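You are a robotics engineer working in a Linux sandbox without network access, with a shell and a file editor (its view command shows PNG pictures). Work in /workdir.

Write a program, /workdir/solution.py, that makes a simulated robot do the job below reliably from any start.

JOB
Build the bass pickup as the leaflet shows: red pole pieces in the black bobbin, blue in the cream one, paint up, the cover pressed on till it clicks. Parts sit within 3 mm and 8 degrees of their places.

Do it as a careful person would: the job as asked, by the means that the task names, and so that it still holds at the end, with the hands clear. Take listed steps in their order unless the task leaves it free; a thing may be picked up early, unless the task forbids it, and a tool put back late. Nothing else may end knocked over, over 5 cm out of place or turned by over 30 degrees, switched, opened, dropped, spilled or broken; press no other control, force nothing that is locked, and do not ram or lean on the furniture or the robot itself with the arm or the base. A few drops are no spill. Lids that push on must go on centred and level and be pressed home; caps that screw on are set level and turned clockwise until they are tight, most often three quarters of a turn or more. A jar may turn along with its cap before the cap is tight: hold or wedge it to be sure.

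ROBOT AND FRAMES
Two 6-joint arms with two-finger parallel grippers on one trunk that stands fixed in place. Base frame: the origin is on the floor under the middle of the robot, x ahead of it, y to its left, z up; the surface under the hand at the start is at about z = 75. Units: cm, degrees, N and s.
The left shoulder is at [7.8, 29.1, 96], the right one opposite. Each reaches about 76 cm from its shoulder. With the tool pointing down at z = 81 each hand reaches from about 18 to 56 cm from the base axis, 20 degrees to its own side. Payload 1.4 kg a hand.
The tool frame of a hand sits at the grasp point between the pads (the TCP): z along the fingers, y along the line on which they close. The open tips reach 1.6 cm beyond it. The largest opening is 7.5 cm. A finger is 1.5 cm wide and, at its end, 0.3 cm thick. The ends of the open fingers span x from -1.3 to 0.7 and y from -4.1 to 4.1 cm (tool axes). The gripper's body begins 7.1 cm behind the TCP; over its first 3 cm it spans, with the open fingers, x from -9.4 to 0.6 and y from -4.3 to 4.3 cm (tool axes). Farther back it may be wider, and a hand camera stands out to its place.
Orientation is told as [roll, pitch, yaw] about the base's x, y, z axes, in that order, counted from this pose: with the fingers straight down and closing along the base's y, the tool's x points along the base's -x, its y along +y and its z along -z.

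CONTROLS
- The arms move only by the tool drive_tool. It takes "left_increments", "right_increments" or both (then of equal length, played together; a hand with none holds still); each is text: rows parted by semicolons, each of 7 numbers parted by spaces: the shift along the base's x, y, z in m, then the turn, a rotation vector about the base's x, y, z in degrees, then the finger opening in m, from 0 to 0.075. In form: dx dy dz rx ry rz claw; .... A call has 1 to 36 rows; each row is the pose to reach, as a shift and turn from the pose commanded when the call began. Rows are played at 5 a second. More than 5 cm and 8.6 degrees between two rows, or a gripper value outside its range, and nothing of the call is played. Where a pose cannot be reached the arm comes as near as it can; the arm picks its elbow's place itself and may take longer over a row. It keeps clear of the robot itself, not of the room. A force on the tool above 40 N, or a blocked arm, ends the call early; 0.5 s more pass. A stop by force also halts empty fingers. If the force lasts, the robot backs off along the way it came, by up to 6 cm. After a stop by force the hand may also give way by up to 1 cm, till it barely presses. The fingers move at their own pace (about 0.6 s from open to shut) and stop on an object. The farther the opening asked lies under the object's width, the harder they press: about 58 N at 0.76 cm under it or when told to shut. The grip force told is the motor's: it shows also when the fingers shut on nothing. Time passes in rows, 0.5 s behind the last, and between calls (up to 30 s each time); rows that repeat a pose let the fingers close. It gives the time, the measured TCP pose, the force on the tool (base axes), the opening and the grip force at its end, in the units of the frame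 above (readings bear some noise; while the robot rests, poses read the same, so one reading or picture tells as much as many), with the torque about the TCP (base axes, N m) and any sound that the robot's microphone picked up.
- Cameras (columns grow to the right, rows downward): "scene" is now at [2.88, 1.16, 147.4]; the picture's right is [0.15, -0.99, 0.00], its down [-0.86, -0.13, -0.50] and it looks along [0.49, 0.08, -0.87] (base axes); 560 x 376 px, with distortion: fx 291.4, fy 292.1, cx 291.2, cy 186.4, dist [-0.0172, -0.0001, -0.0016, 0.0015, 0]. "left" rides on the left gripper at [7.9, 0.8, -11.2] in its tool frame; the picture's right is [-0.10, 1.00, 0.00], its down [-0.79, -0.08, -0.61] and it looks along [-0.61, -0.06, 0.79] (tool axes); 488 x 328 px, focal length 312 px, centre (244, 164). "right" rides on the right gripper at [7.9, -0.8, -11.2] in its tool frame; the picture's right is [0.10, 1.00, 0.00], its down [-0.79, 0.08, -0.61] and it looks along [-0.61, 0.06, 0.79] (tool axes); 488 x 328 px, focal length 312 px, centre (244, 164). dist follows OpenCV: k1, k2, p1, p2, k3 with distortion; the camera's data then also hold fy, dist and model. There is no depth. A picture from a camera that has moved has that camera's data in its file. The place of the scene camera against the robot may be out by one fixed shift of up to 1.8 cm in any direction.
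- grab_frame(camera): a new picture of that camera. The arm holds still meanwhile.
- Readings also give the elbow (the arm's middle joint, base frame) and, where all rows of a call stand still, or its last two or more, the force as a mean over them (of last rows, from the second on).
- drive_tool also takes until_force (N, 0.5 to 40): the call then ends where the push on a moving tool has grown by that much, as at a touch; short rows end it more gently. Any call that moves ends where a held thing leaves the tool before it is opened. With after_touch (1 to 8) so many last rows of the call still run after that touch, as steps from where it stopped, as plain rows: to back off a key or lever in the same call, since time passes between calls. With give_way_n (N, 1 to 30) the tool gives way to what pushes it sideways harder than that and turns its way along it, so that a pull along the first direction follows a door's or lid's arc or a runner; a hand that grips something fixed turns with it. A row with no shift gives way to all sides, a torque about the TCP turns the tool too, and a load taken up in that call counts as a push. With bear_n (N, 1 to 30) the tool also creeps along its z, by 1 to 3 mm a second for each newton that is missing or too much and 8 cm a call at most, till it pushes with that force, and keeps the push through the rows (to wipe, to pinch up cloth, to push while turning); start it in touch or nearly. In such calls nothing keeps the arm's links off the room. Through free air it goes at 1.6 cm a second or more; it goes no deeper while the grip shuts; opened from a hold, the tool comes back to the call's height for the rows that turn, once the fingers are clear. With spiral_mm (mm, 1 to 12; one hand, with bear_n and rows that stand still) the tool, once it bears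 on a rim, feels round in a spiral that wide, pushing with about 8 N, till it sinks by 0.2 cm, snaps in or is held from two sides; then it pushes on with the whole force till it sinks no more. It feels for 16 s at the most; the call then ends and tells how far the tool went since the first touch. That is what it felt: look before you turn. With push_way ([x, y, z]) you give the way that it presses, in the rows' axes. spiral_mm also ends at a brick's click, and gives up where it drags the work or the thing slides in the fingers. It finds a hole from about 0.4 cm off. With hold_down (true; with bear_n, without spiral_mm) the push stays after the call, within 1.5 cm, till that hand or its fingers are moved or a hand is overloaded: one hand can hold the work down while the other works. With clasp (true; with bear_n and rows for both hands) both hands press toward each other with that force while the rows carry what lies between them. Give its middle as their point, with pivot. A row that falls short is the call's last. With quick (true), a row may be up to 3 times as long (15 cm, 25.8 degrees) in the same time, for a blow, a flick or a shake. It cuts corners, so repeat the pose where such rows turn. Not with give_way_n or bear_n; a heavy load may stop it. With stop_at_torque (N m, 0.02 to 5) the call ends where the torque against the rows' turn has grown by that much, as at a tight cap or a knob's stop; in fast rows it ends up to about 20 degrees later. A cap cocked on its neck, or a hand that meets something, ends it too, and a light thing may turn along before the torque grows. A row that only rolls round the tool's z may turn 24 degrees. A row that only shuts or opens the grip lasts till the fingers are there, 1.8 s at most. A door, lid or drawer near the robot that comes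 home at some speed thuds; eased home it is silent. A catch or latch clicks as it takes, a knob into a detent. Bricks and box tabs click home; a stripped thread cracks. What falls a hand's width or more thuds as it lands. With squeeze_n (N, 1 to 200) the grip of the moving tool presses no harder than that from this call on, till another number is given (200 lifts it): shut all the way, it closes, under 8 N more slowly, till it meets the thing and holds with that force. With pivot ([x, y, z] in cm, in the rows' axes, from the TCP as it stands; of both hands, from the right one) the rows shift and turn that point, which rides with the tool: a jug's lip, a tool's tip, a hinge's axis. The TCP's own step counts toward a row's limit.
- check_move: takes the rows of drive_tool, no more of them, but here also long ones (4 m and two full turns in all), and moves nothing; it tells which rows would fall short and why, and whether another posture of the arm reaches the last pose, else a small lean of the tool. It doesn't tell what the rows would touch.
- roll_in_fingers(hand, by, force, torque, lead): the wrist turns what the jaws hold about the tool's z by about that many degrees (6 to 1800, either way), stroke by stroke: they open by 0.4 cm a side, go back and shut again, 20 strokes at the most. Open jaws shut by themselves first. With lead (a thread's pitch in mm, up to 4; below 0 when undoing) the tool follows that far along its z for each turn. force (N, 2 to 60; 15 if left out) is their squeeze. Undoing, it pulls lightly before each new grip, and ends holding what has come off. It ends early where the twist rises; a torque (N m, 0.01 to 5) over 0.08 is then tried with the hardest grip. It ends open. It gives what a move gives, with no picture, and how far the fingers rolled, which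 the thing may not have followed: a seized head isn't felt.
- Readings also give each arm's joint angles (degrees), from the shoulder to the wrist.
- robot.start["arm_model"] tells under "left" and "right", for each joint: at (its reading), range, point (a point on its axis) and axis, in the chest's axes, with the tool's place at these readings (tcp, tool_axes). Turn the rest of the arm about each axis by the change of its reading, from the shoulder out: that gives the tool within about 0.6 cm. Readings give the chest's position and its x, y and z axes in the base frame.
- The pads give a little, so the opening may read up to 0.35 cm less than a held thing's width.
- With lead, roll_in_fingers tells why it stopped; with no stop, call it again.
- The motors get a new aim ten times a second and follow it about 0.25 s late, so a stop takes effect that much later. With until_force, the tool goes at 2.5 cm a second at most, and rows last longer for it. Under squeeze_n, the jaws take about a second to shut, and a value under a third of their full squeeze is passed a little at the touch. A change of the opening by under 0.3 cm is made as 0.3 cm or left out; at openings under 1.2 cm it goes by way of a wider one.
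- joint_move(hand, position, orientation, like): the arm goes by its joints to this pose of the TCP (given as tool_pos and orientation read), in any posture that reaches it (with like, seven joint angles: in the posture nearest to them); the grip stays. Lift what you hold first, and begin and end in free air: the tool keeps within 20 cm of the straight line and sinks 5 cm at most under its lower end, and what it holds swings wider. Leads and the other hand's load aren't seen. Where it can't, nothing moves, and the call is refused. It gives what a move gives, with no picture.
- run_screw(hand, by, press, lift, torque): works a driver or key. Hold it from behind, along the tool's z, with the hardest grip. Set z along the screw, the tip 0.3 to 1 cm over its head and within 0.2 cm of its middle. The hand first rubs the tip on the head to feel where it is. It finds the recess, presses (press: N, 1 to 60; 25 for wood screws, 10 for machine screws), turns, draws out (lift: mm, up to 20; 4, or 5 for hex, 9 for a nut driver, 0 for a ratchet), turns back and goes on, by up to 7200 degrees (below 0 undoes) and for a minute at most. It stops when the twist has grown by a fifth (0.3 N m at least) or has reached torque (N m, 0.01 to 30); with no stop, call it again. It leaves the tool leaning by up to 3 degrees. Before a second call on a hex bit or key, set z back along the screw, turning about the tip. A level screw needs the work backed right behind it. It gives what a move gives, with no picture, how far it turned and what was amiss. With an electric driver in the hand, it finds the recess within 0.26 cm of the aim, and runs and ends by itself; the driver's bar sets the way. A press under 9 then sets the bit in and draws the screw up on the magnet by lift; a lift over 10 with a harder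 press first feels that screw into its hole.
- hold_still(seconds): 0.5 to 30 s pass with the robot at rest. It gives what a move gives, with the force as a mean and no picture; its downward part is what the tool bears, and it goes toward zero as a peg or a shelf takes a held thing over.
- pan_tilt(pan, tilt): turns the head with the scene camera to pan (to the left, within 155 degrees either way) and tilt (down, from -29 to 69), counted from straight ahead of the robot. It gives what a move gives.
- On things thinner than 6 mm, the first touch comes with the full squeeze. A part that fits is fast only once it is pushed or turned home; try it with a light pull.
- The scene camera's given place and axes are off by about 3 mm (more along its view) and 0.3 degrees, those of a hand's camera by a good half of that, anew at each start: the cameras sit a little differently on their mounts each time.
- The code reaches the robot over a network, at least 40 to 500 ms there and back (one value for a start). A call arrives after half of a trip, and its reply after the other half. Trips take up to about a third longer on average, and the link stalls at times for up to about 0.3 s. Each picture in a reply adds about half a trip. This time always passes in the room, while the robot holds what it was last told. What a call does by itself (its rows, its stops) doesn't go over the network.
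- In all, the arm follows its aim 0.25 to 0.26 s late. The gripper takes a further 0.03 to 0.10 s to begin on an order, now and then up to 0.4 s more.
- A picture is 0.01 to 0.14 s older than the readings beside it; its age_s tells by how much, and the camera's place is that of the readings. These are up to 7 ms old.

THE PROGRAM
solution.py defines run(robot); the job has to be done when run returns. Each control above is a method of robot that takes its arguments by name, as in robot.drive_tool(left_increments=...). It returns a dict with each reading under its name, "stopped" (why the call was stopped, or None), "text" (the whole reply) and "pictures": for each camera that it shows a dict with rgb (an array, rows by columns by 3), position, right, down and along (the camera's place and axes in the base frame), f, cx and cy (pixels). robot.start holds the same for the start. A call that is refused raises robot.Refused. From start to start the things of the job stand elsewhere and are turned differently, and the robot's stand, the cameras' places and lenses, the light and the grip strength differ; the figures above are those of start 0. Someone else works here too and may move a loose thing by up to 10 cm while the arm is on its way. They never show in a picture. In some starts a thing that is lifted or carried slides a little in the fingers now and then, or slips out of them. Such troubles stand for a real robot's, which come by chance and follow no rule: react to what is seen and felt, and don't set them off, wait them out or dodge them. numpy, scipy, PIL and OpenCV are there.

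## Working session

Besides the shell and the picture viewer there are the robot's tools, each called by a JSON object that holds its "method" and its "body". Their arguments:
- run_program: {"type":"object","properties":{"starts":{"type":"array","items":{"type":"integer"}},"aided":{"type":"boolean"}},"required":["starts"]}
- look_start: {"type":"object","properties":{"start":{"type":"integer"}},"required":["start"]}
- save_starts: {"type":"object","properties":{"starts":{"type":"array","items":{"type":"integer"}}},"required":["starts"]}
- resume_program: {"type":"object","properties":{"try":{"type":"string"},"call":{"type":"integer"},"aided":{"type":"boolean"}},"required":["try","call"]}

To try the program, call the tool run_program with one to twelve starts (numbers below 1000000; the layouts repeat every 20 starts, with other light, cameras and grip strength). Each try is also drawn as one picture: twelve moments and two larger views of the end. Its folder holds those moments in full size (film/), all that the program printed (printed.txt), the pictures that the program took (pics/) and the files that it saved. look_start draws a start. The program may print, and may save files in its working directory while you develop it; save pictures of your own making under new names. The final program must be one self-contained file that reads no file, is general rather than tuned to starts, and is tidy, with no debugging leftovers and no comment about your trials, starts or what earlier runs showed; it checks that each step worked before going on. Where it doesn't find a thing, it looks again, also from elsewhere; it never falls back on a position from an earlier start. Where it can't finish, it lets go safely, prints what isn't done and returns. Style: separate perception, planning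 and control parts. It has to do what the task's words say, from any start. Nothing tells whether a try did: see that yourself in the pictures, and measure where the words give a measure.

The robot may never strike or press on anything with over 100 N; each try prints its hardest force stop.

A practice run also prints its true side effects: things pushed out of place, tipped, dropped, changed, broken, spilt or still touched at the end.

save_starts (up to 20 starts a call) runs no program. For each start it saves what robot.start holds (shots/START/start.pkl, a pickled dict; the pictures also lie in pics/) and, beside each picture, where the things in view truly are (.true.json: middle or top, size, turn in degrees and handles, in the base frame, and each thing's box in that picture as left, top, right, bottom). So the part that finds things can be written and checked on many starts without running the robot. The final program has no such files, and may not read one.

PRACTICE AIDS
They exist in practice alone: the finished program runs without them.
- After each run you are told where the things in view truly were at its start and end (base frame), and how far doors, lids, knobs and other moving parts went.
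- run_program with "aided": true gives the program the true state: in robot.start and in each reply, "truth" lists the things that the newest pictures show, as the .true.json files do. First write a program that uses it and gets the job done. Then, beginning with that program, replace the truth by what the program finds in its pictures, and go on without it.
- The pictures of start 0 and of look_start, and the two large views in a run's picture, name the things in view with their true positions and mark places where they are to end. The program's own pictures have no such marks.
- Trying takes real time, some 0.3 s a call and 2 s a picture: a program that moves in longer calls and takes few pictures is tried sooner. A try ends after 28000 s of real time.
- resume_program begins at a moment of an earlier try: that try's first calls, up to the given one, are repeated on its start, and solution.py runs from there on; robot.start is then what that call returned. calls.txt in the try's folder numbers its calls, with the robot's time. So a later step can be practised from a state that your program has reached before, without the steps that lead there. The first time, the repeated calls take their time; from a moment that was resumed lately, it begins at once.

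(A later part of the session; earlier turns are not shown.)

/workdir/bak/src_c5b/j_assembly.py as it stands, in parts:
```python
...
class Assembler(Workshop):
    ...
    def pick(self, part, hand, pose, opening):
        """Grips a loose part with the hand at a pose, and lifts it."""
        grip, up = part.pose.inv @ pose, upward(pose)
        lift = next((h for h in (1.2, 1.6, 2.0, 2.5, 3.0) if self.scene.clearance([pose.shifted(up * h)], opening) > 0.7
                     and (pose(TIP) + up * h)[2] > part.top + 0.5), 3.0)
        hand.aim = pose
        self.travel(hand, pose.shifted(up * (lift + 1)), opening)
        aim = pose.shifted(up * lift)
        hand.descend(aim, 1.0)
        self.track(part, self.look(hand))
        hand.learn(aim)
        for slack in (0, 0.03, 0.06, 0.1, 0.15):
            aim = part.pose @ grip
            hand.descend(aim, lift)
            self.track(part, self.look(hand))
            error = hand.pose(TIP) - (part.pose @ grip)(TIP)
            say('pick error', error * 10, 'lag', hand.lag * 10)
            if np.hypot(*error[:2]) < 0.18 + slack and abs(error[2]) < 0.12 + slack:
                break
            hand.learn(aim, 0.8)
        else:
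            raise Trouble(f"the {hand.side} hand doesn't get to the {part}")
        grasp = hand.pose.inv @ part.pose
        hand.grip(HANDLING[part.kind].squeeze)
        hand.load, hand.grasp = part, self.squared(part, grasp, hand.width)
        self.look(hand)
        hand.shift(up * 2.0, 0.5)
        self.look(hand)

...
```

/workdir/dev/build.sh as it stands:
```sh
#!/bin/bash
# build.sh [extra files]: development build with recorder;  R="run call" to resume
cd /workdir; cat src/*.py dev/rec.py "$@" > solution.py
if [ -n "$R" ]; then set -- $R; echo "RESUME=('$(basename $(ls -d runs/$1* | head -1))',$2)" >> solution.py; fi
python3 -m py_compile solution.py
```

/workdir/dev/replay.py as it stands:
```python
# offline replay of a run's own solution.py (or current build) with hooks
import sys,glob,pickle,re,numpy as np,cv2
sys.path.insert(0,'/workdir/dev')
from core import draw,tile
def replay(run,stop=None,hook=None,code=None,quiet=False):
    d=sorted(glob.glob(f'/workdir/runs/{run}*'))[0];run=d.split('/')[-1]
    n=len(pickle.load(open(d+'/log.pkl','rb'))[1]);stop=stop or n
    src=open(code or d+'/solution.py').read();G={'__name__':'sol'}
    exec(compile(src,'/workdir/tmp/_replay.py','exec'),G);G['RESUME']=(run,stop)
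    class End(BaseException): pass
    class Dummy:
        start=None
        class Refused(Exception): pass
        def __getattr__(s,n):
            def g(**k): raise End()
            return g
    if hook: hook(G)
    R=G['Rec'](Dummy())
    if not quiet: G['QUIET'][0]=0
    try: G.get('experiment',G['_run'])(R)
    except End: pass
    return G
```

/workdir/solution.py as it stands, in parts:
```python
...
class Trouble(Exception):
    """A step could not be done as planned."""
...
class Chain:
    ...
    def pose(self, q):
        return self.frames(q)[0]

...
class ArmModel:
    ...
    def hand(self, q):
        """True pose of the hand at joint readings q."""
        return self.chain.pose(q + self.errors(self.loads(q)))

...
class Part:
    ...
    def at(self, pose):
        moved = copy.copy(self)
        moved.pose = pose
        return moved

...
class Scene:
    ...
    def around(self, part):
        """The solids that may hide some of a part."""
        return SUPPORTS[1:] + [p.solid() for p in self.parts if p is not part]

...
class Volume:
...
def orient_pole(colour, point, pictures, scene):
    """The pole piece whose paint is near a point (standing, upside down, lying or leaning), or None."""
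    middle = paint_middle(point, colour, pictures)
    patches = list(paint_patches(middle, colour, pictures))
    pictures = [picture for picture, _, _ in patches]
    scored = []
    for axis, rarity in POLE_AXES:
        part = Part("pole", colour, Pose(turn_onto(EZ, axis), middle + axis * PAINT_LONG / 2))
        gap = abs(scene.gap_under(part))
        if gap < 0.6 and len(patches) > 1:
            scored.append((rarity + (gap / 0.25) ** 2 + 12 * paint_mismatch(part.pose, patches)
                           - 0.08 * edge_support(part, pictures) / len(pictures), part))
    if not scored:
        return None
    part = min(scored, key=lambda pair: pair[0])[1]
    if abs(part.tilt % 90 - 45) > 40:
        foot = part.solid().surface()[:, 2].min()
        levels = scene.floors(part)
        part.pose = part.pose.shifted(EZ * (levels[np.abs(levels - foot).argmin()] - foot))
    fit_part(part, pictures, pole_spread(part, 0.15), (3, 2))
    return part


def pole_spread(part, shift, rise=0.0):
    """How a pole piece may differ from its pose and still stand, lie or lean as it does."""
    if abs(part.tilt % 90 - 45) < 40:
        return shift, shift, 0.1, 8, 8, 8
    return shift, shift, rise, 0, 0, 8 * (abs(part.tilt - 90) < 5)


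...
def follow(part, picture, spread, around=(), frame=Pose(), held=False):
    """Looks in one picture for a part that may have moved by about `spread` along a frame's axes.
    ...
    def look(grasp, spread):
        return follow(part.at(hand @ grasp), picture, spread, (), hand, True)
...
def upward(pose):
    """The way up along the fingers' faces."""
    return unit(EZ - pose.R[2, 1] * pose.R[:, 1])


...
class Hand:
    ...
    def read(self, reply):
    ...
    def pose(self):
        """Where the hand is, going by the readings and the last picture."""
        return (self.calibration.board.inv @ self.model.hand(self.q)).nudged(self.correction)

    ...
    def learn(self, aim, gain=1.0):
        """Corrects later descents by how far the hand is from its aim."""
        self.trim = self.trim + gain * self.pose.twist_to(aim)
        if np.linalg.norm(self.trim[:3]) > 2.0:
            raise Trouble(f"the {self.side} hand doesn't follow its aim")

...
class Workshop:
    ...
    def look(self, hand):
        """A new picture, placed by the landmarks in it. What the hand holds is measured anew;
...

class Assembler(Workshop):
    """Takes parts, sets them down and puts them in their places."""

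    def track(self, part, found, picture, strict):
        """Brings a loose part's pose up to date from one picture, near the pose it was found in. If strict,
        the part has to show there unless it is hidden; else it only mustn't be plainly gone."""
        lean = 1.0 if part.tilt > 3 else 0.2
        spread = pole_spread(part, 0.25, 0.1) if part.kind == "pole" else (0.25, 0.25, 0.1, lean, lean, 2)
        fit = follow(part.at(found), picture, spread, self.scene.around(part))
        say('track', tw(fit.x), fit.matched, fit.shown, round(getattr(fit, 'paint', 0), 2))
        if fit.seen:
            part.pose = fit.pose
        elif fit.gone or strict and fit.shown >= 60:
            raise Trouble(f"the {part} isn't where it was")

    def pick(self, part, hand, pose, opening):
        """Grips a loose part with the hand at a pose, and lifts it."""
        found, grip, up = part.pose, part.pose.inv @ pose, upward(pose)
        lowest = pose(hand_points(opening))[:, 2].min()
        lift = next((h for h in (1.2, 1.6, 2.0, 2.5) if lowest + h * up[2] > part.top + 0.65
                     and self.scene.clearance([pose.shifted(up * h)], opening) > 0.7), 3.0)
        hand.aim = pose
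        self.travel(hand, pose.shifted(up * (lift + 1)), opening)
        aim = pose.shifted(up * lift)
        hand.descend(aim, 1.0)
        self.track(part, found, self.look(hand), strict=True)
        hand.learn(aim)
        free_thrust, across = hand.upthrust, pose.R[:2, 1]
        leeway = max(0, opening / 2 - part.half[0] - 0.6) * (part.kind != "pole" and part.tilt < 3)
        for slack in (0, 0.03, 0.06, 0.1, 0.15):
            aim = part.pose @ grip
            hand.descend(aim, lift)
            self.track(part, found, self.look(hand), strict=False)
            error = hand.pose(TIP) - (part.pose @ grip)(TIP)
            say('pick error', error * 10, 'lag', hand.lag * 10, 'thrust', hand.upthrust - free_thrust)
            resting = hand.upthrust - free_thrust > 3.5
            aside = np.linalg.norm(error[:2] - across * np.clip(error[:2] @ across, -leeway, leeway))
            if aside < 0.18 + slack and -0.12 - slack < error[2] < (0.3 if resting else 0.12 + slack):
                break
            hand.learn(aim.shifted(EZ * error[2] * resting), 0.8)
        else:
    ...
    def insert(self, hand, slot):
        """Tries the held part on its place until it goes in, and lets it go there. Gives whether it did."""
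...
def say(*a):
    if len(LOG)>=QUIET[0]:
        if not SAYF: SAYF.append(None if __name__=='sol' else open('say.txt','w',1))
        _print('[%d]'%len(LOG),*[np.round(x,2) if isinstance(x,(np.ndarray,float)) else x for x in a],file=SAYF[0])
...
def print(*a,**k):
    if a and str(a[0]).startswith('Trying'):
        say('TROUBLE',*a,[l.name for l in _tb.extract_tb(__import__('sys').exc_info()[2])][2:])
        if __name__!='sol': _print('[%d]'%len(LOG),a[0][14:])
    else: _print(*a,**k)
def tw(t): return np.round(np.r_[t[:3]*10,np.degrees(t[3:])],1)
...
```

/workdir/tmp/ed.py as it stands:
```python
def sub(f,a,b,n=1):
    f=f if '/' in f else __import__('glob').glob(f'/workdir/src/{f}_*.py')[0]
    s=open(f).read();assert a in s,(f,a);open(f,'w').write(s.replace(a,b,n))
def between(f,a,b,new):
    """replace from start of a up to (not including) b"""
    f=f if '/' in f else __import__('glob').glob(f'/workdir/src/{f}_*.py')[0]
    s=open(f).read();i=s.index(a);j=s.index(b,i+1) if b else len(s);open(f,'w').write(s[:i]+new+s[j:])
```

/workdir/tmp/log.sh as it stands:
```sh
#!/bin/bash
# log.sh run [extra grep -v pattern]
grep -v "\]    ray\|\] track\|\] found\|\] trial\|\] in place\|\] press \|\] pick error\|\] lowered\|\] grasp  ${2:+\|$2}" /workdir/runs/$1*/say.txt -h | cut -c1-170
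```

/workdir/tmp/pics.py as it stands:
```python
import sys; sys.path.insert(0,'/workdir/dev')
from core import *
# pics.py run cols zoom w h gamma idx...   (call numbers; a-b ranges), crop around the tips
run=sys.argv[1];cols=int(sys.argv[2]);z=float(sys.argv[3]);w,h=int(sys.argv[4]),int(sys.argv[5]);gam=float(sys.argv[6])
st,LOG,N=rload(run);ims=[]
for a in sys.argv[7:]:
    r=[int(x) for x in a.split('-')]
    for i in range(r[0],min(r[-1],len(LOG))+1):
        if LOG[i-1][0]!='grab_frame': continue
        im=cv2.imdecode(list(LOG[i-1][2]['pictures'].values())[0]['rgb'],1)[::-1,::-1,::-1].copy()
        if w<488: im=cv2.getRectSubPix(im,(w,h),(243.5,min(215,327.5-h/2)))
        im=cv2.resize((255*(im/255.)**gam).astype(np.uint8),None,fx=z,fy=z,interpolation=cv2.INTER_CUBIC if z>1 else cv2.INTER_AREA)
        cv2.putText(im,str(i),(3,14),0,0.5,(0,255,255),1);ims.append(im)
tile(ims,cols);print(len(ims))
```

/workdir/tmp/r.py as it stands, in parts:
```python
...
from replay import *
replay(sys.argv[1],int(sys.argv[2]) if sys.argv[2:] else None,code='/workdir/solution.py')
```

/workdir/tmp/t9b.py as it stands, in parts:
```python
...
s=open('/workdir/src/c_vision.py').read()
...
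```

```bash
cd /workdir && tmp/log.sh 036_start161 "\] LOOK\|\] grasp SLID" | cut -c1-125 | head -50; grep -B3 "TROUBLE" runs/036_start161/say.txt | tail -4 | cut -c1-130; python3 tmp/pics.py 036_start161 6 2 100 100 0.7 170-192 339
```

```text
[162] TROUBLE Trying again: the fingers don't close on the red pole alone. ['fetch', '<lambda>', '_old_pick']
[169] inspected red pole [12.58  4.57 -0.53] [ 2.53  0.35 -1.55] 90 [-0.02  1.    0.  ] 0.86
[169] PLAN red pole [12.58  4.57 -0.53] left 100.29 yaw 1 pitch -38 roll 0 3.1
[181] set down [-7.83  3.14  0.46] 90 pitch 94.58
[186] down -0.05 90 0.24
[201] inspected red pole [-6.93  2.46  0.47] [-0.04  0.06  0.05] 90 [-0.81  0.58 -0.  ] 0.86
[201] PLAN red pole [-6.93  2.46  0.47] right 73.61 yaw 144 pitch 38 roll 0 2.3
[213] set down [-7.61 -1.64  0.47] 90 pitch -58.25
[218] down 0.09 90 0.47
[232] inspected red pole [-6.96 -2.41  0.47] [-0.02  0.02 -0.09] 90 [-0.57  0.82  0.  ] 0.86
[232] PLAN red pole [-6.96 -2.41  0.47] right 75.97 yaw 125 pitch 38 roll 0 2.3
[244] set down [-6.91 -0.07  2.14] 6 pitch -52.01
[249] down -0.0 12 0.39
[263] inspected red pole [-7.1  -0.04  1.05] [ 0.02 -0.08 -0.07] 0 [-0. -0.  1.] 0.86
[263] PLAN red pole [-7.1  -0.04  1.05] right 15.25 yaw 38 pitch -28 roll 0 2.3
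[279] PECK [ 1.39  1.22 13.17] sunk -1.28 lag 6.64 [ 1.4  0.2 -0. ] aim [0. 0.]
[281] PECK [ 1.14  2.55 11.29] sunk 0.62 lag 4.78 [ 1.2 -0.1  0.1] aim [-0.08 -0.01]
[283] PECK [ 1.66  0.15 11.89] sunk 0.02 lag 5.68 [ 1.1 -0.5  0.1] aim [-0.08 -0.01]
[285] PECK [0.3  2.6  6.69] sunk 5.2 lag 1.9 [ 1.4 -0.4  0.2] aim [-0.08 -0.01]
[290] PLAN blue pole [ -5.68 -29.92   0.05] right 6.45 yaw -3 pitch -20 roll 0 2.3
[306] PECK [0.49 0.89 4.59] sunk 7.41 lag -0.31 [-0.  -0.   0.2] aim [0. 0.]
[311] PLAN blue pole [-10.38  -7.48   1.05] right 11.99 yaw 32 pitch -20 roll 0 2.3
[327] PECK [-0.    0.04  4.99] sunk 6.99 lag 0.03 [0.1 0.3 0. ] aim [0. 0.]
[336] inspected blue pole [11.66 -9.57 -0.53] [-0.01 -0.04 -0.  ] 90 [ 0.99 -0.11 -0.  ] 0.8
[336] PLAN blue pole [11.66 -9.57 -0.53] right 61.83 yaw -6 pitch -31 roll 0 2.3
[339] TROUBLE Trying again: the blue pole isn't where it was. ['fetch', '<lambda>', 'pick', '<lambda>', 'track']
[346] inspected blue pole [11.65 -9.49 -0.53] [-0.    0.08  0.  ] 90 [ 1.   -0.04 -0.  ] 0.8
[346] PLAN blue pole [11.65 -9.49 -0.53] right 76.59 yaw -2 pitch -31 roll 0 2.3
[358] set down [-7.56 -4.11  0.47] 90 pitch -121.36
[363] down 0.18 90 0.43
[377] inspected blue pole [-7.3  -4.67  0.47] [-0.25  0.26 -0.19] 90 [-0.52  0.85  0.  ] 0.86
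[377] PLAN blue pole [-7.3  -4.67  0.47] right 74.45 yaw 121 pitch 38 roll 0 2.3
[389] set down [-6.92 -5.08  2.14] 6 pitch -52.2
[395] down 0.0 6 0.27
[409] inspected blue pole [-7.21 -4.93  1.05] [-0.23  0.09 -0.05] 0 [-0. -0.  1.] 0.86
[409] PLAN blue pole [-7.21 -4.93  1.05] right 12.08 yaw 33 pitch -20 roll 0 2.3
[425] PECK [-0.55 -1.28  4.68] sunk 7.31 lag 0.27 [0.1 0.1 0.2] aim [0. 0.]
[436] inspected blue pole [-11.65  -1.81  -0.53] [-0.05 -0.03 -0.  ] 90 [-1.    0.04 -0.  ] 0.86
[436] PLAN blue pole [-11.65  -1.81  -0.53] right 82.53 yaw -2 pitch -43 roll 0 2.3
[448] set down [-6.92 -0.06  2.14] 6 pitch 46.63
[453] down -0.01 5 0.36
[467] inspected blue pole [-7.02  0.05  1.05] [-0.11  0.09 -0.03] 0 [-0.  0.  1.] 0.86
[467] PLAN blue pole [-7.02  0.05  1.05] right 10.45 yaw 38 pitch -10 roll 0 2.3
[483] PECK [ 0.79  0.58 13.57] sunk -1.58 lag 6.53 [-0.  -0.1 -0.3] aim [0. 0.]
[485] PECK [0.19 0.82 5.72] sunk 6.27 lag 0.27 [ 0.1 -0.1 -0.1] aim [-0.08 -0.01]
[496] PLAN black cover [  4.04 -16.53   1.05] right 10.04 yaw 90 pitch -20 roll 0 7.2
[516] PECK [-0.09 -1.9   5.67] sunk 6.23 lag -0.5 [ 0.   0.2 -0.1] aim [0. 0.]
[336] inspected blue pole [11.66 -9.57 -0.53] [-0.01 -0.04 -0.  ] 90 [ 0.99 -0.11 -0.  ] 0.8
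[336] PLAN blue pole [11.66 -9.57 -0.53] right 61.83 yaw -6 pitch -31 roll 0 2.3
[339] track [ -3.7  -6.3  -0.8  -0.   -0.  -13.5] 32 65 -0.35
[339] TROUBLE Trying again: the blue pole isn't where it was. ['fetch', '<lambda>', 'pick', '<lambda>', 'track']
10
```

View /workdir/tmp/a.png

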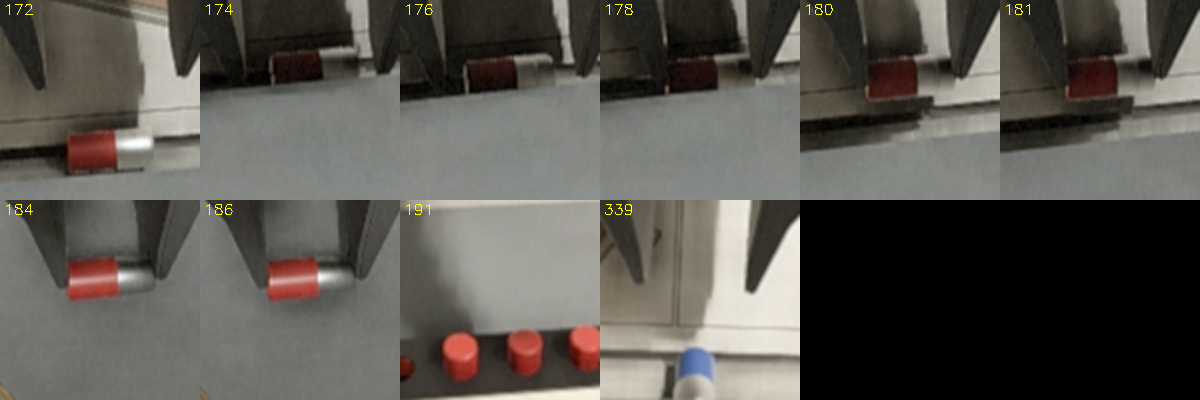

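```bash
cd /workdir && python3 - <<'EOF'
import sys; sys.path.insert(0,'/workdir/tmp')
from ed import *
between('j','    def track(self','    def pick(self','''    def track(self, part, found, picture, first):
        """Brings a loose part's pose up to date from one picture, near the pose it was found in. At the
        first look it has to show unless it is hidden; between the fingers it only mustn't be plainly gone."""
        lean = 1.0 if part.tilt > 3 else 0.2
        for shift in (0.25, 0.5) if first and part.kind == "pole" else (0.25,):
            spread = pole_spread(part, shift, 0.1) if part.kind == "pole" else (shift, shift, 0.1, lean, lean, 2)
            fit = follow(part.at(found), picture, spread, self.scene.around(part))
            say('track', tw(fit.x), fit.matched, fit.shown, round(getattr(fit, 'paint', 0), 2))
            if fit.seen:
                part.pose = fit.pose
                return
            if fit.shown < 60 and not fit.gone:
                return
        if first or fit.gone:
            raise Trouble(f"the {part} isn't where it was")

''')
sub('j','''        self.track(part, found, self.look(hand), strict=True)
        hand.learn(aim)
        free_thrust, across = hand.upthrust, pose.R[:2, 1]
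''','''        self.track(part, part.pose, self.look(hand), first=True)
        hand.learn(aim)
        found, free_thrust, across = part.pose, hand.upthrust, pose.R[:2, 1]
''')
sub('j','strict=False','first=False')
sub('j','''        found, grip, up = part.pose, part.pose.inv @ pose, upward(pose)
''','''        grip, up = part.pose.inv @ pose, upward(pose)
''')
EOF
dev/build.sh; cat > tmp/tk.py <<'EOF'
import sys; sys.path.insert(0,'/workdir/dev')
import replay,numpy as np
N={'__name__':'sol'};exec(open('/workdir/solution.py').read(),N)
run=sys.argv[1];calls=[int(a) for a in sys.argv[2:]]
def hook(G):
    A=G['Assembler'];old=A.track
    def tr(s,part,found,pic,*a,**k):
        if len(G['LOG']) in calls:
            P=N['Picture'](dict(rgb=pic.image.rgb if hasattr(pic,'image') else pic.rgb,f=pic.focal,cx=pic.centre[0]+.5,cy=pic.centre[1]+.5,right=pic.camera.R[:,0],down=pic.camera.R[:,1],along=pic.camera.R[:,2],position=pic.camera.p));P.clear=pic.clear
            p=N['Part'](part.kind,part.colour,found)
            for sh in (.25,.5):
                f=N['follow'](p,P,N['pole_spread'](p,sh,.1),s.scene.around(part));print(run,len(G['LOG']),sh,G['tw'](f.x),f.matched,f.shown,round(f.paint,2),f.seen,f.gone)
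        return old(s,part,found,pic,*a,**k)
    A.track=tr
replay.replay(run,max(calls)+1,hook,quiet=True)
EOF
(python3 tmp/tk.py 036_start161 156 158 339; python3 tmp/tk.py 033_start155 283 547 549) 2>&1 | grep "^03\|Error" & python3 tmp/tk.py 033_start135 314 324 378 392 2>&1 | grep "^03\|Error"; wait
```

```text
033_start135 314 0.25 [ 0.1  1.4  0.3 -0.   0.   5.7] 47 65 0.07 True False
033_start135 314 0.5 [ 0.2  1.4  0.3 -0.   0.   5.9] 47 65 0.07 True False
033_start135 324 0.25 [ 0.5 -1.7 -0.2  0.   0.   2. ] 46 65 0.0 True False
033_start135 324 0.5 [ 0.5 -1.8 -0.2  0.   0.   1.8] 45 65 0.0 True False
033_start135 378 0.25 [ 0.6 -0.1  0.   0.   0.   2.3] 48 64 -0.02 True False
033_start135 378 0.5 [ 0.9 -0.1 -0.3  0.   0.   2.8] 50 64 -0.02 True False
033_start135 392 0.25 [-0.1 -2.6  0.2  0.  -0.  -3.3] 42 62 -0.04 True False
033_start135 392 0.5 [-0.2 -2.7  0.2  0.  -0.  -3.5] 42 62 -0.04 True False
036_start161 156 0.25 [-4.2  3.2 -1.9  0.   0.  -0. ] 30 80 -0.7 False True
036_start161 156 0.5 [ 4.4 -4.8  0.5 -0.  -0.  -0. ] 23 64 -0.53 False True
036_start161 158 0.25 [-0.1  2.3 -0.4  0.   0.  -0. ] 25 61 -0.65 False True
036_start161 158 0.5 [17.3  7.7  1.2  0.  -0.   0. ] 28 43 -0.45 False True
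036_start161 339 0.25 [ -3.7  -6.3  -0.8  -0.   -0.  -13.5] 32 65 -0.35 False False
036_start161 339 0.5 [-12.6  -1.1  -1.1   0.    0.    4.3] 47 65 0.43 True False
033_start155 283 0.25 [-1.8  1.5 -0.   0.   0.   8.8] 25 79 -0.35 False False
033_start155 283 0.5 [-4.5 13.7  0.1  0.   0.   9.1] 17 37 -0.08 False False
033_start155 547 0.25 [ 0.2  2.8  0.5  0.  -0.  -0.4] 47 58 -0.05 True False
033_start155 547 0.5 [ 0.9  2.8  0.1  0.   0.  -0.1] 50 58 -0.05 True False
033_start155 549 0.25 [-0.3  3.2  0.7 -0.  -0.   1.9] 53 60 -0.04 True False
033_start155 549 0.5 [-0.7  3.3  0.9 -0.  -0.   2.6] 54 60 -0.04 True False
```

```bash
cd /workdir; ls; grep -n "def track" -A70 src/j_assembly.py
```

```text
__pycache__
bak
dev
pics
runs
shots
solution.py
src
start0
tmp
29:    def track(self, part, found, picture, first):
30-        """Brings a loose part's pose up to date from one picture, near the pose it was found in. At the
31-        first look it has to show unless it is hidden; between the fingers it only mustn't be plainly gone."""
32-        lean = 1.0 if part.tilt > 3 else 0.2
33-        for shift in (0.25, 0.5) if first and part.kind == "pole" else (0.25,):
34-            spread = pole_spread(part, shift, 0.1) if part.kind == "pole" else (shift, shift, 0.1, lean, lean, 2)
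35-            fit = follow(part.at(found), picture, spread, self.scene.around(part))
36-            say('track', tw(fit.x), fit.matched, fit.shown, round(getattr(fit, 'paint', 0), 2))
37-            if fit.seen:
38-                part.pose = fit.pose
39-                return
40-            if fit.shown < 60 and not fit.gone:
41-                return
42-        if first or fit.gone:
43-            raise Trouble(f"the {part} isn't where it was")
44-
45-    def pick(self, part, hand, pose, opening):
46-        """Grips a loose part with the hand at a pose, and lifts it."""
47-        grip, up = part.pose.inv @ pose, upward(pose)
48-        lowest = pose(hand_points(opening))[:, 2].min()
49-        lift = next((h for h in (1.2, 1.6, 2.0, 2.5) if lowest + h * up[2] > part.top + 0.65
50-                     and self.scene.clearance([pose.shifted(up * h)], opening) > 0.7), 3.0)
51-        hand.aim = pose
52-        self.travel(hand, pose.shifted(up * (lift + 1)), opening)
53-        aim = pose.shifted(up * lift)
54-        hand.descend(aim, 1.0)
55-        self.track(part, part.pose, self.look(hand), first=True)
56-        hand.learn(aim)
57-        found, free_thrust, across = part.pose, hand.upthrust, pose.R[:2, 1]
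58-        leeway = max(0, opening / 2 - part.half[0] - 0.6) * (part.kind != "pole" and part.tilt < 3)
59-        for slack in (0, 0.03, 0.06, 0.1, 0.15):
60-            aim = part.pose @ grip
61-            hand.descend(aim, lift)
62-            self.track(part, found, self.look(hand), first=False)
63-            error = hand.pose(TIP) - (part.pose @ grip)(TIP)
64-            say('pick error', error * 10, 'lag', hand.lag * 10, 'thrust', hand.upthrust - free_thrust)
65-            resting = hand.upthrust - free_thrust > 3.5
66-            aside = np.linalg.norm(error[:2] - across * np.clip(error[:2] @ across, -leeway, leeway))
67-            if aside < 0.18 + slack and -0.12 - slack < error[2] < (0.3 if resting else 0.12 + slack):
68-                break
69-            hand.learn(aim.shifted(EZ * error[2] * resting), 0.8)
70-        else:
71-            raise Trouble(f"the {hand.side} hand doesn't get to the {part}")
72-        grasp = hand.pose.inv @ part.pose
73-        hand.grip(HANDLING[part.kind].squeeze)
74-        grasp = self.squared(part, grasp, hand.width)
75-        if not part.at(grasp).span(EY) - 0.45 < hand.width < 1.1 * part.at(grasp).span(EY):
76-            hand.release(opening)
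77-            raise Trouble(f"the fingers don't close on the {part} alone")
78-        hand.load, hand.grasp = part, grasp
79-        self.look(hand)
80-        hand.shift(up * 2.0, 0.5)
81-        self.look(hand)
82-
83-    @staticmethod
84-    def squared(part, grasp, width):
85-        """The pose in the hand that the closing fingers push a part into."""
86-        held = part.at(grasp)
87-        axis = grasp.R[:, 2 if part.kind == "pole" else 1]
88-        R = turn_onto(axis, axis * ([0, 1, 0] if part.kind == "pole" and by_the_ends(grasp) else [1, 0, 1])) @ grasp.R
89-        if part.kind != "pole" and width < 2 * part.half[0] + 0.04:
90-            R = turn_onto(R[:, 0], EY * np.sign(R[1, 0])) @ R
91-        return Pose(R, held.middle * [1, 0, 1] + R[:, 2] * part.half[2])
92-
93-    def let_go(self, hand, opening):
94-        hand.release(opening)
95-        hand.shift(upward(hand.pose) * 3.0, 0.6)
96-
97-    def set_down(self, hand):
98-        """Puts the held part on a free spot of the board, to be gripped anew."""
99-        part = hand.load
```

```bash
cd /workdir; cat tmp/ed.py; cat tmp/tk.py | head -60; cat dev/build.sh; cat dev/final.py; wc -l src/*
```

```text
def sub(f,a,b,n=1):
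    f=f if '/' in f else __import__('glob').glob(f'/workdir/src/{f}_*.py')[0]
    s=open(f).read();assert a in s,(f,a);open(f,'w').write(s.replace(a,b,n))
def between(f,a,b,new):
    """replace from start of a up to (not including) b"""
    f=f if '/' in f else __import__('glob').glob(f'/workdir/src/{f}_*.py')[0]
    s=open(f).read();i=s.index(a);j=s.index(b,i+1) if b else len(s);open(f,'w').write(s[:i]+new+s[j:])
import sys; sys.path.insert(0,'/workdir/dev')
import replay,numpy as np
N={'__name__':'sol'};exec(open('/workdir/solution.py').read(),N)
run=sys.argv[1];calls=[int(a) for a in sys.argv[2:]]
def hook(G):
    A=G['Assembler'];old=A.track
    def tr(s,part,found,pic,*a,**k):
        if len(G['LOG']) in calls:
            P=N['Picture'](dict(rgb=pic.image.rgb if hasattr(pic,'image') else pic.rgb,f=pic.focal,cx=pic.centre[0]+.5,cy=pic.centre[1]+.5,right=pic.camera.R[:,0],down=pic.camera.R[:,1],along=pic.camera.R[:,2],position=pic.camera.p));P.clear=pic.clear
            p=N['Part'](part.kind,part.colour,found)
            for sh in (.25,.5):
                f=N['follow'](p,P,N['pole_spread'](p,sh,.1),s.scene.around(part));print(run,len(G['LOG']),sh,G['tw'](f.x),f.matched,f.shown,round(f.paint,2),f.seen,f.gone)
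        return old(s,part,found,pic,*a,**k)
    A.track=tr
replay.replay(run,max(calls)+1,hook,quiet=True)
#!/bin/bash
# build.sh [extra files]: development build with recorder;  R="run call" to resume
cd /workdir; cat src/*.py dev/rec.py "$@" > solution.py
if [ -n "$R" ]; then set -- $R; echo "RESUME=('$(basename $(ls -d runs/$1* | head -1))',$2)" >> solution.py; fi
python3 -m py_compile solution.py
# builds the final, stripped program into the given file
import glob,re,sys,ast,collections
lines=''.join(open(f).read() for f in sorted(glob.glob('/workdir/src/*.py'))).split('\n')
lines=[l for l in lines if not re.match(r'\s*((if|for) .*: )?say\(',l) and not l.endswith('# DEV')]
s='\n'.join(lines);s=re.sub(r'\n{4,}','\n\n\n',s).rstrip()+'\n'
open(sys.argv[1],'w').write(s);tree=ast.parse(s)
for i,l in enumerate(s.split('\n'),1):
    if len(l)>120 or l!=l.rstrip(): print('long',i,len(l),l.strip())
words=collections.Counter(re.findall(r'[A-Za-z_]\w*',s))
defs=set()
for n in ast.walk(tree):
    if isinstance(n,(ast.FunctionDef,ast.ClassDef)): defs.add(n.name)
    if isinstance(n,ast.Name) and isinstance(n.ctx,ast.Store): defs.add(n.id)
    if isinstance(n,ast.Attribute) and isinstance(n.ctx,ast.Store): defs.add(n.attr)
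    if isinstance(n,ast.alias): defs.add(n.asname or n.name)
print('unused',[d for d in defs if words[d]<2 and not d.startswith('__')])
for f in ast.walk(tree):
    if isinstance(f,ast.FunctionDef):
        load={n.id for n in ast.walk(f) if isinstance(n,ast.Name) and isinstance(n.ctx,ast.Load)}
        store={n.id for n in ast.walk(f) if isinstance(n,ast.Name) and isinstance(n.ctx,ast.Store)}|{a.arg for a in f.args.args}|{n.name for n in ast.walk(f) if isinstance(n,ast.ExceptHandler) and n.name}
        u=store-load-{'_','self'}
        if u: print('unused in',f.name,u)
aload={n.attr for n in ast.walk(tree) if isinstance(n,ast.Attribute) and isinstance(n.ctx,ast.Load)}
print('attrs never read',{n.attr for n in ast.walk(tree) if isinstance(n,ast.Attribute) and isinstance(n.ctx,ast.Store)}-aload)
print('leftovers',[w for w in ('say','tw','extra','ALL','note','DEV') if words[w]],len(s.split('\n')),'lines')
   181 src/a_geometry.py
   141 src/b_shapes.py
   285 src/c_vision.py
   177 src/d_calibration.py
   237 src/e_scene.py
   363 src/f_finding.py
   371 src/g_planning.py
   166 src/h_control.py
   165 src/i_workshop.py
   230 src/j_assembly.py
   178 src/k_job.py
  2494 total
```

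```bash
cd /workdir; cat src/j_assembly.py
```

```text
# ======================================================================================
# Control: handling the parts
# ======================================================================================

class Aimer:
    """Chooses where to try next for a hole whose measured place may be a little off."""

    SCATTER = 0.05

    def __init__(self, capture):
        self.capture = capture
        self.places = np.random.default_rng(0).normal(size=(400, 2)) * np.repeat([0.04, 0.12], 200)[:, None]
        self.weights = np.ones(len(self.places))
        self.offset = np.zeros(2)

    def missed(self, offset, toward):
        """Notes a try in vain. `toward` points to the side on which the hole is, as far as that is known."""
        away = self.places - offset
        self.weights *= 1 - 0.85 * np.exp(-0.5 * (away ** 2).sum(1) / self.capture ** 2)
        self.weights *= 1 + 0.8 * np.tanh(away @ toward / self.SCATTER)
        apart = ((self.places[:, None] - self.places) ** 2).sum(2)
        chances = np.exp(-0.5 * apart / (self.capture ** 2 + self.SCATTER ** 2)) @ self.weights
        self.offset = self.places[chances.argmax()]


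class Assembler(Workshop):
    """Takes parts, sets them down and puts them in their places."""

    def track(self, part, found, picture, first):
        """Brings a loose part's pose up to date from one picture, near the pose it was found in. At the
        first look it has to show unless it is hidden; between the fingers it only mustn't be plainly gone."""
        lean = 1.0 if part.tilt > 3 else 0.2
        for shift in (0.25, 0.5) if first and part.kind == "pole" else (0.25,):
            spread = pole_spread(part, shift, 0.1) if part.kind == "pole" else (shift, shift, 0.1, lean, lean, 2)
            fit = follow(part.at(found), picture, spread, self.scene.around(part))
            say('track', tw(fit.x), fit.matched, fit.shown, round(getattr(fit, 'paint', 0), 2))
            if fit.seen:
                part.pose = fit.pose
                return
            if fit.shown < 60 and not fit.gone:
                return
        if first or fit.gone:
            raise Trouble(f"the {part} isn't where it was")

    def pick(self, part, hand, pose, opening):
        """Grips a loose part with the hand at a pose, and lifts it."""
        grip, up = part.pose.inv @ pose, upward(pose)
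        lowest = pose(hand_points(opening))[:, 2].min()
        lift = next((h for h in (1.2, 1.6, 2.0, 2.5) if lowest + h * up[2] > part.top + 0.65
                     and self.scene.clearance([pose.shifted(up * h)], opening) > 0.7), 3.0)
        hand.aim = pose
        self.travel(hand, pose.shifted(up * (lift + 1)), opening)
        aim = pose.shifted(up * lift)
        hand.descend(aim, 1.0)
        self.track(part, part.pose, self.look(hand), first=True)
        hand.learn(aim)
        found, free_thrust, across = part.pose, hand.upthrust, pose.R[:2, 1]
        leeway = max(0, opening / 2 - part.half[0] - 0.6) * (part.kind != "pole" and part.tilt < 3)
        for slack in (0, 0.03, 0.06, 0.1, 0.15):
            aim = part.pose @ grip
            hand.descend(aim, lift)
            self.track(part, found, self.look(hand), first=False)
            error = hand.pose(TIP) - (part.pose @ grip)(TIP)
            say('pick error', error * 10, 'lag', hand.lag * 10, 'thrust', hand.upthrust - free_thrust)
            resting = hand.upthrust - free_thrust > 3.5
            aside = np.linalg.norm(error[:2] - across * np.clip(error[:2] @ across, -leeway, leeway))
            if aside < 0.18 + slack and -0.12 - slack < error[2] < (0.3 if resting else 0.12 + slack):
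                break
            hand.learn(aim.shifted(EZ * error[2] * resting), 0.8)
        else:
            raise Trouble(f"the {hand.side} hand doesn't get to the {part}")
        grasp = hand.pose.inv @ part.pose
        hand.grip(HANDLING[part.kind].squeeze)
        grasp = self.squared(part, grasp, hand.width)
        if not part.at(grasp).span(EY) - 0.45 < hand.width < 1.1 * part.at(grasp).span(EY):
            hand.release(opening)
            raise Trouble(f"the fingers don't close on the {part} alone")
        hand.load, hand.grasp = part, grasp
        self.look(hand)
        hand.shift(up * 2.0, 0.5)
        self.look(hand)

    @staticmethod
    def squared(part, grasp, width):
        """The pose in the hand that the closing fingers push a part into."""
        held = part.at(grasp)
        axis = grasp.R[:, 2 if part.kind == "pole" else 1]
        R = turn_onto(axis, axis * ([0, 1, 0] if part.kind == "pole" and by_the_ends(grasp) else [1, 0, 1])) @ grasp.R
        if part.kind != "pole" and width < 2 * part.half[0] + 0.04:
            R = turn_onto(R[:, 0], EY * np.sign(R[1, 0])) @ R
        return Pose(R, held.middle * [1, 0, 1] + R[:, 2] * part.half[2])

    def let_go(self, hand, opening):
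        hand.release(opening)
        hand.shift(upward(hand.pose) * 3.0, 0.6)

    def set_down(self, hand):
        """Puts the held part on a free spot of the board, to be gripped anew."""
        part = hand.load
        self.look(hand)
        goal = self.planner.set_down(hand, part, hand.grasp)
        if goal is None:
            raise Trouble(f"no room to set the {part} down")
        aim = goal @ hand.grasp.inv
        say('set down', goal.p, round(part.at(goal).tilt), 'pitch', self.planner.standing_pitch(hand.grasp))
        self.travel(hand, aim.shifted(EZ * 2.0))
        hand.descend(aim.shifted(EZ * 0.6), 1.4)
        self.look(hand)
        hand.learn(aim.shifted(EZ * 0.6))
        height = part.at(aim @ hand.grasp).solid().surface()[:, 2].min()
        hand.descend(aim.shifted(-EZ * (height + 0.1)), 1.8)
        self.look(hand)
        say('down', part.solid().surface()[:, 2].min(), round(part.tilt), hand.lag)
        self.let_go(hand, hand.loosened)

    def put_aside(self, hand):
        """Sets the held part down: by sight, else by feel, else it is let go where it is."""
        for way in (self.set_down, self.set_down_blind, self.back_off):
                if hand.load:
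                    way(hand)

    def set_down_blind(self, hand):
        self.travel(hand, self.planner.dropping(hand))
        free_lag = hand.lag
        while hand.lag < free_lag + 0.3 and hand.pose(TIP)[2] > 0.5:
            hand.shift(-EZ * 0.3, 0.15)
        hand.load.pose = hand.pose @ hand.grasp
        self.let_go(hand, hand.loosened)

    @staticmethod
    def back_off(hand):
        """Opens the fingers and rises from wherever the hand is, away from the robot's body."""
        for step in (lambda: hand.release(hand.loosened),
                     lambda: hand.shift(EZ * 2), lambda: hand.shift(np.array([1.5, 0, 3]))):
            with contextlib.suppress(Trouble):
                step()

    def insert(self, hand, slot):
        """Tries the held part on its place until it goes in, and lets it go there. Gives whether it did."""
        part, handling = hand.load, HANDLING[slot.kind]
        planned, aimer = None, Aimer(handling.capture)
        for each in self.hands:
            each.clicked = False
        for _ in range(14):
            if planned is None or not self.alike(planned, hand.grasp):
                choice, planned = self.planner.insertion(hand, part, hand.grasp, slot), hand.grasp
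                if choice is None:
                    return False
                goal = choice[1]
                nearer = unit((goal @ planned.inv).R[:, 0] * [1, 1, 0]) * handling.nearer
                free_lag = self.line_up(hand, goal.shifted(nearer + EZ * handling.rim))
                continue
            aimed = part.at(goal.shifted(nearer + np.r_[aimer.offset, handling.rim]))
            aim = aimed.pose @ hand.grasp.inv
            hand.descend(aim, 1.7, handling.push)
            picture = self.look(hand)
            sunk, held_up = aimed.top - part.top, hand.lag - free_lag
            say('PECK', (part.foot - slot.foot) * 10, 'sunk', sunk * 10, 'lag', held_up * 10, tw(goal.twist_to(part.pose))[3:], 'aim', aimer.offset * 10)
            landed = picture.on_level(picture.project(part.foot), aimed.foot[2]) if part.kind == "pole" else part.foot
            if sunk < -0.45:
                return False
            if (sunk > handling.entered and held_up < handling.push - handling.entered - 0.1
                    and np.linalg.norm((part.foot - slot.foot)[:2]) < 0.45 and self.lower(hand, slot, goal)):
                return True
            if part.kind == "pole" and 0.05 < abs(sunk) < 0.4:
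                hand.grasp = hand.pose.inv @ part.pose.shifted(landed - part.foot)
            yaw = part.pose.twist_to(goal)[5] * (part.kind != "pole")
            caught_end = -part.pose.R[:2, 2] / 0.08 * (part.kind == "cover")
            aimer.missed((landed - slot.foot - nearer)[:2], caught_end)
            miss = (aim @ hand.grasp)((0, 0, -2 * part.half[2])) - landed
            hand.trim = hand.trim + 0.6 * np.r_[miss[:2], 0, 0, 0, yaw]
            say('   ray', (landed - slot.foot)[:2] * 10)
        return False

    @staticmethod
    def alike(grasp, other):
        return np.linalg.norm(grasp.p - other.p) < 0.35 and angle_between(grasp.R[:, 2], other.R[:, 2]) < 4

    def line_up(self, hand, pose):
        """Learns how the hand must be aimed to bring the held part down on a pose. Gives its lag in free air."""
        self.travel(hand, pose.shifted(EZ * 2.4) @ hand.grasp.inv)
        for height in (1.0, 0.3):
            aim = pose.shifted(EZ * height) @ hand.grasp.inv
            hand.descend(aim, 1.5)
            self.look(hand)
            say('trial', tw(pose.twist_to(hand.load.pose)), 'lag', hand.lag * 10)
            hand.learn(aim)
        return hand.lag

    def lower(self, hand, slot, goal):
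        """Takes a part that has begun to enter its place down as far as the fingers allow, and lets it go.
        One that sticks halfway is let go as well: drawn back, it would take along what it sticks in."""
        part, handling = hand.load, HANDLING[slot.kind]
        wanted = self.planner.release_height(goal @ hand.grasp.inv, slot, part) or handling.rim - 0.55
        height, before = part.top - slot.top, np.inf
        while wanted + 0.25 < height < before - 0.15:
            hand.shift(-EZ * min(height - wanted, 0.55), 0.2)
            self.look(hand)
            height, before = part.top - slot.top, height
        say('lowered', wanted, tw(goal.twist_to(part.pose)), hand.lag * 10, extra(hand.reply))
        if height > handling.rim - 0.28:
            return False
        self.let_go(hand, handling.release)
        part.pose = goal
        return True

    def press(self, part, height, force, along=0.0):
        """Pushes a part that sits too high down with the closed finger tips, until it clicks or
        the force is reached. Gives the hand that did it."""
        plan = self.planner.pressing(part, part.pose.p + [0, along, height])
        if plan is None:
            raise Trouble(f"the {part} can't be pressed")
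        _, hand, pose = plan
        aim = pose.shifted(EZ * 0.5)
        self.travel(hand, aim.shifted(EZ * 2), 0)
        for _ in range(2):
            hand.descend(aim, 1.5)
            self.look(hand)
            hand.learn(aim)
        above = hand.command
        try:
            while not hand.clicked and hand.push < force and above.p[2] - hand.command.p[2] < 6:
                hand.shift(-EZ * 0.4, 0.2)
                say('press', hand.lag * 10, hand.pose(TIP), hand.reply[hand.side + '_wrist_force'], extra(hand.reply))
        finally:
            hand.play(paced([hand.command, above.shifted(EZ * 2.5)], 0.8))
        return hand
```

```bash
cd /workdir; cat src/k_job.py
```

```text
# ======================================================================================
# The job
# ======================================================================================

class Job(Assembler):
    """Works through the leaflet, checks each step, and begins afresh where one goes wrong."""

    STEPS_PER_PART, TROUBLES_PER_PART = 60, 9

    def __init__(self, robot):
        super().__init__(robot)
        self.slots = slots()
        self.stale, self.audited, self.latched = True, False, False

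    def fitted(self):
        return [part for part in self.scene.parts if part.fitted]

    def loose(self):
        return [part for part in self.scene.parts if not part.fitted]

    def empty_slots(self):
        return [slot for slot in self.slots if not any(slot.matches(part, 0.1) for part in self.fitted())]

    def borne(self, part):
        """Whether what a part belongs in is fitted."""
        return part.kind != "pole" or any(other.kind == "bobbin" and other.pose.p[0] * part.pose.p[0] > 0
                                          for other in self.fitted())

    def review(self):
        """Looks over the whole table. Loose parts that sit in their places count as fitted."""
        self.take_stock(self.empty_slots())
        for slot, part in itertools.product(self.empty_slots(), self.loose()):
            if slot.matches(part, 0.2) and self.borne(part):
                part.pose, part.fitted, part.sureness = slot.pose, True, 1.0
        self.stale = False
        self.audit()

    def place_views(self):
        """Slanting pictures of the baseplate, which show how high the parts on it sit."""
        return self.close_views(1.5 * EZ, 19, ((-45, -14), (0, -14), (45, -14)))

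    def audit(self):
        """Checks the fitted parts from several sides, and presses down those that sit too high."""
        fitted = sorted(self.fitted(), key=lambda part: part.kind)
        pictures = self.place_views() if fitted else []
        for part in fitted if all(part.kind != "cover" for part in fitted) else []:
            height = height_in_place(part, pictures, self.scene) if self.borne(part) else np.inf
            if 0.22 < height < np.inf:
                self.press(part, height, 8)
                pictures = self.place_views()
                height = height_in_place(part, pictures, self.scene)
            if height > 0.35:
                self.scene.parts.remove(part)
                self.stale = True
        if self.stale:
            raise Trouble("a part has left its place")
        self.audited = True

    def fit(self, hand, slot):
        """Puts the held part in its slot and checks that it is there; else sets it down for a new grip."""
        part = hand.load
        self.audited = False
        if self.insert(hand, slot):
            part.fitted, part.sureness = True, 1.0
            if part.kind == "cover" or height_in_place(part, [self.look(hand)], self.scene) < 0.25:
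                return
        else:
            self.set_down(hand)
        self.audit()

    def fetch(self, parts, slot):
        """Takes the handiest of the parts to a slot, or off the baseplate if there is none."""
        plans = {part: self.planner.grip(part, slot) for part in parts}
        part = min(parts, key=lambda p: (p.sureness >= 0.5, plans[p][0] if plans[p] else np.inf))
        if part.sureness < (0.5 if plans[part] and (part.kind != "pole" or part.tilt < 3) else 1):
            return self.inspect(part)
        if not plans[part]:
            raise Trouble(f"the {part} can't be gripped")
        _, hand, pose, opening = plans[part]
        say('PLAN', str(part), part.middle, hand.side, plans[part][0], 'yaw', round(np.degrees(np.arctan2(-pose.R[1, 0], -pose.R[0, 0]))), 'pitch', round(np.degrees(np.arcsin(pose.R[2, 0]))), 'roll', round(np.degrees(np.arcsin(pose.R[2, 1]))), opening)
        part.sureness = 0.0
        self.pick(part, hand, pose, opening)
        if slot:
            self.fit(hand, slot)
        else:
            self.set_down(hand)

    def clear_plate(self, intruders):
        """Takes a stray part off the baseplate or, if none can be gripped, a fitted one near them."""
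        strays = sorted(intruders, key=lambda part: -part.top)
        fitted = sorted(self.fitted(), key=lambda p: (-round(p.top), np.linalg.norm(p.middle - strays[0].middle)))
        part = next((part for part in strays + fitted if part.sureness < 1 or self.planner.grip(part, None)), strays[0])
        self.stale, part.fitted = part.fitted, False
        self.fetch([part], None)

    def latch(self):
        """Presses the cover until it has clicked and sits on the baseplate."""
        cover = next(part for part in self.scene.parts if part.kind == "cover")
        for force, along in ((25, 0), (34, 0), (34, 3.0), (34, -3.0)):
            height = height_in_place(cover, self.place_views(), self.scene)
            if height > 0.9:
                self.scene.parts.remove(cover)
                self.stale = True
                raise Trouble("the cover isn't in its place")
            self.latched = any(hand.clicked for hand in self.hands)
            if self.latched:
                return
            self.press(cover, 0.2, force, along)
        raise Trouble("the cover doesn't click")

    def advance(self):
        """Takes the next step toward the finished pickup."""
        slot = next(iter(self.empty_slots()), None)
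        wanted = [part for part in self.loose() if str(part) == str(slot)]
        intruders = [part for part in self.loose()
                     if (np.abs(part.solid().surface()[:, :2]) < np.add(PLATE_HALF, 0.1)).all(1).any()]
        if slot is None:
            self.latch()
        elif self.stale:
            self.review()
        elif intruders:
            self.clear_plate(intruders)
        elif not wanted:
            self.stale = True
            raise Trouble(f"no {slot} is to be seen")
        elif slot.kind == "cover" and not self.audited:
            self.audit()
        else:
            self.fetch(wanted, slot)

    def recover(self):
        """Notes where the work failed, frees the hands of what they hold, and lifts them clear."""
        for hand in self.hands:
            if hand.aim:
                self.planner.failures.append((hand, hand.aim))
            if hand.load and hand.holds:
                self.put_aside(hand)
            elif hand.load:
                self.scene.parts.remove(hand.load)
                hand.load, self.stale = None, True
            if hand.aim and not hand.load:
                with contextlib.suppress(Trouble):
                    hand.shift(upward(hand.pose) * 2.0)

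    def withdraw(self):
        """Takes both hands out of the way."""
        for hand in sorted(self.hands, key=lambda h: h.pose.p[2]):
            for _ in range(3):
                try:
                    self.park(hand)
                except Exception as trouble:
                    print(f"Backing off: {trouble}.")
                    self.back_off(hand)

    def work(self):
        steps, troubles, fewest = 0, 0, len(self.slots)
        while not self.latched and steps < self.STEPS_PER_PART and troubles < self.TROUBLES_PER_PART:
            steps += 1
            for hand in self.hands:
                hand.aim = None
            try:
                self.advance()
            except Exception as trouble:
                print(f"Trying again: {trouble}.")
                troubles += 1
                self.stale |= troubles % 3 == 2 or not isinstance(trouble, Trouble)
                self.recover()
            if len(self.empty_slots()) < fewest:
                steps, troubles, fewest = 0, 0, len(self.empty_slots())
        self.withdraw()
        undone = [f"{slot} not fitted" for slot in self.empty_slots()] + ["cover not latched"] * (not self.latched)
        print("Not done: " + ", ".join(undone) + "." if undone else "The pickup is built.")


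def run(robot):
    Job(robot).work()
```

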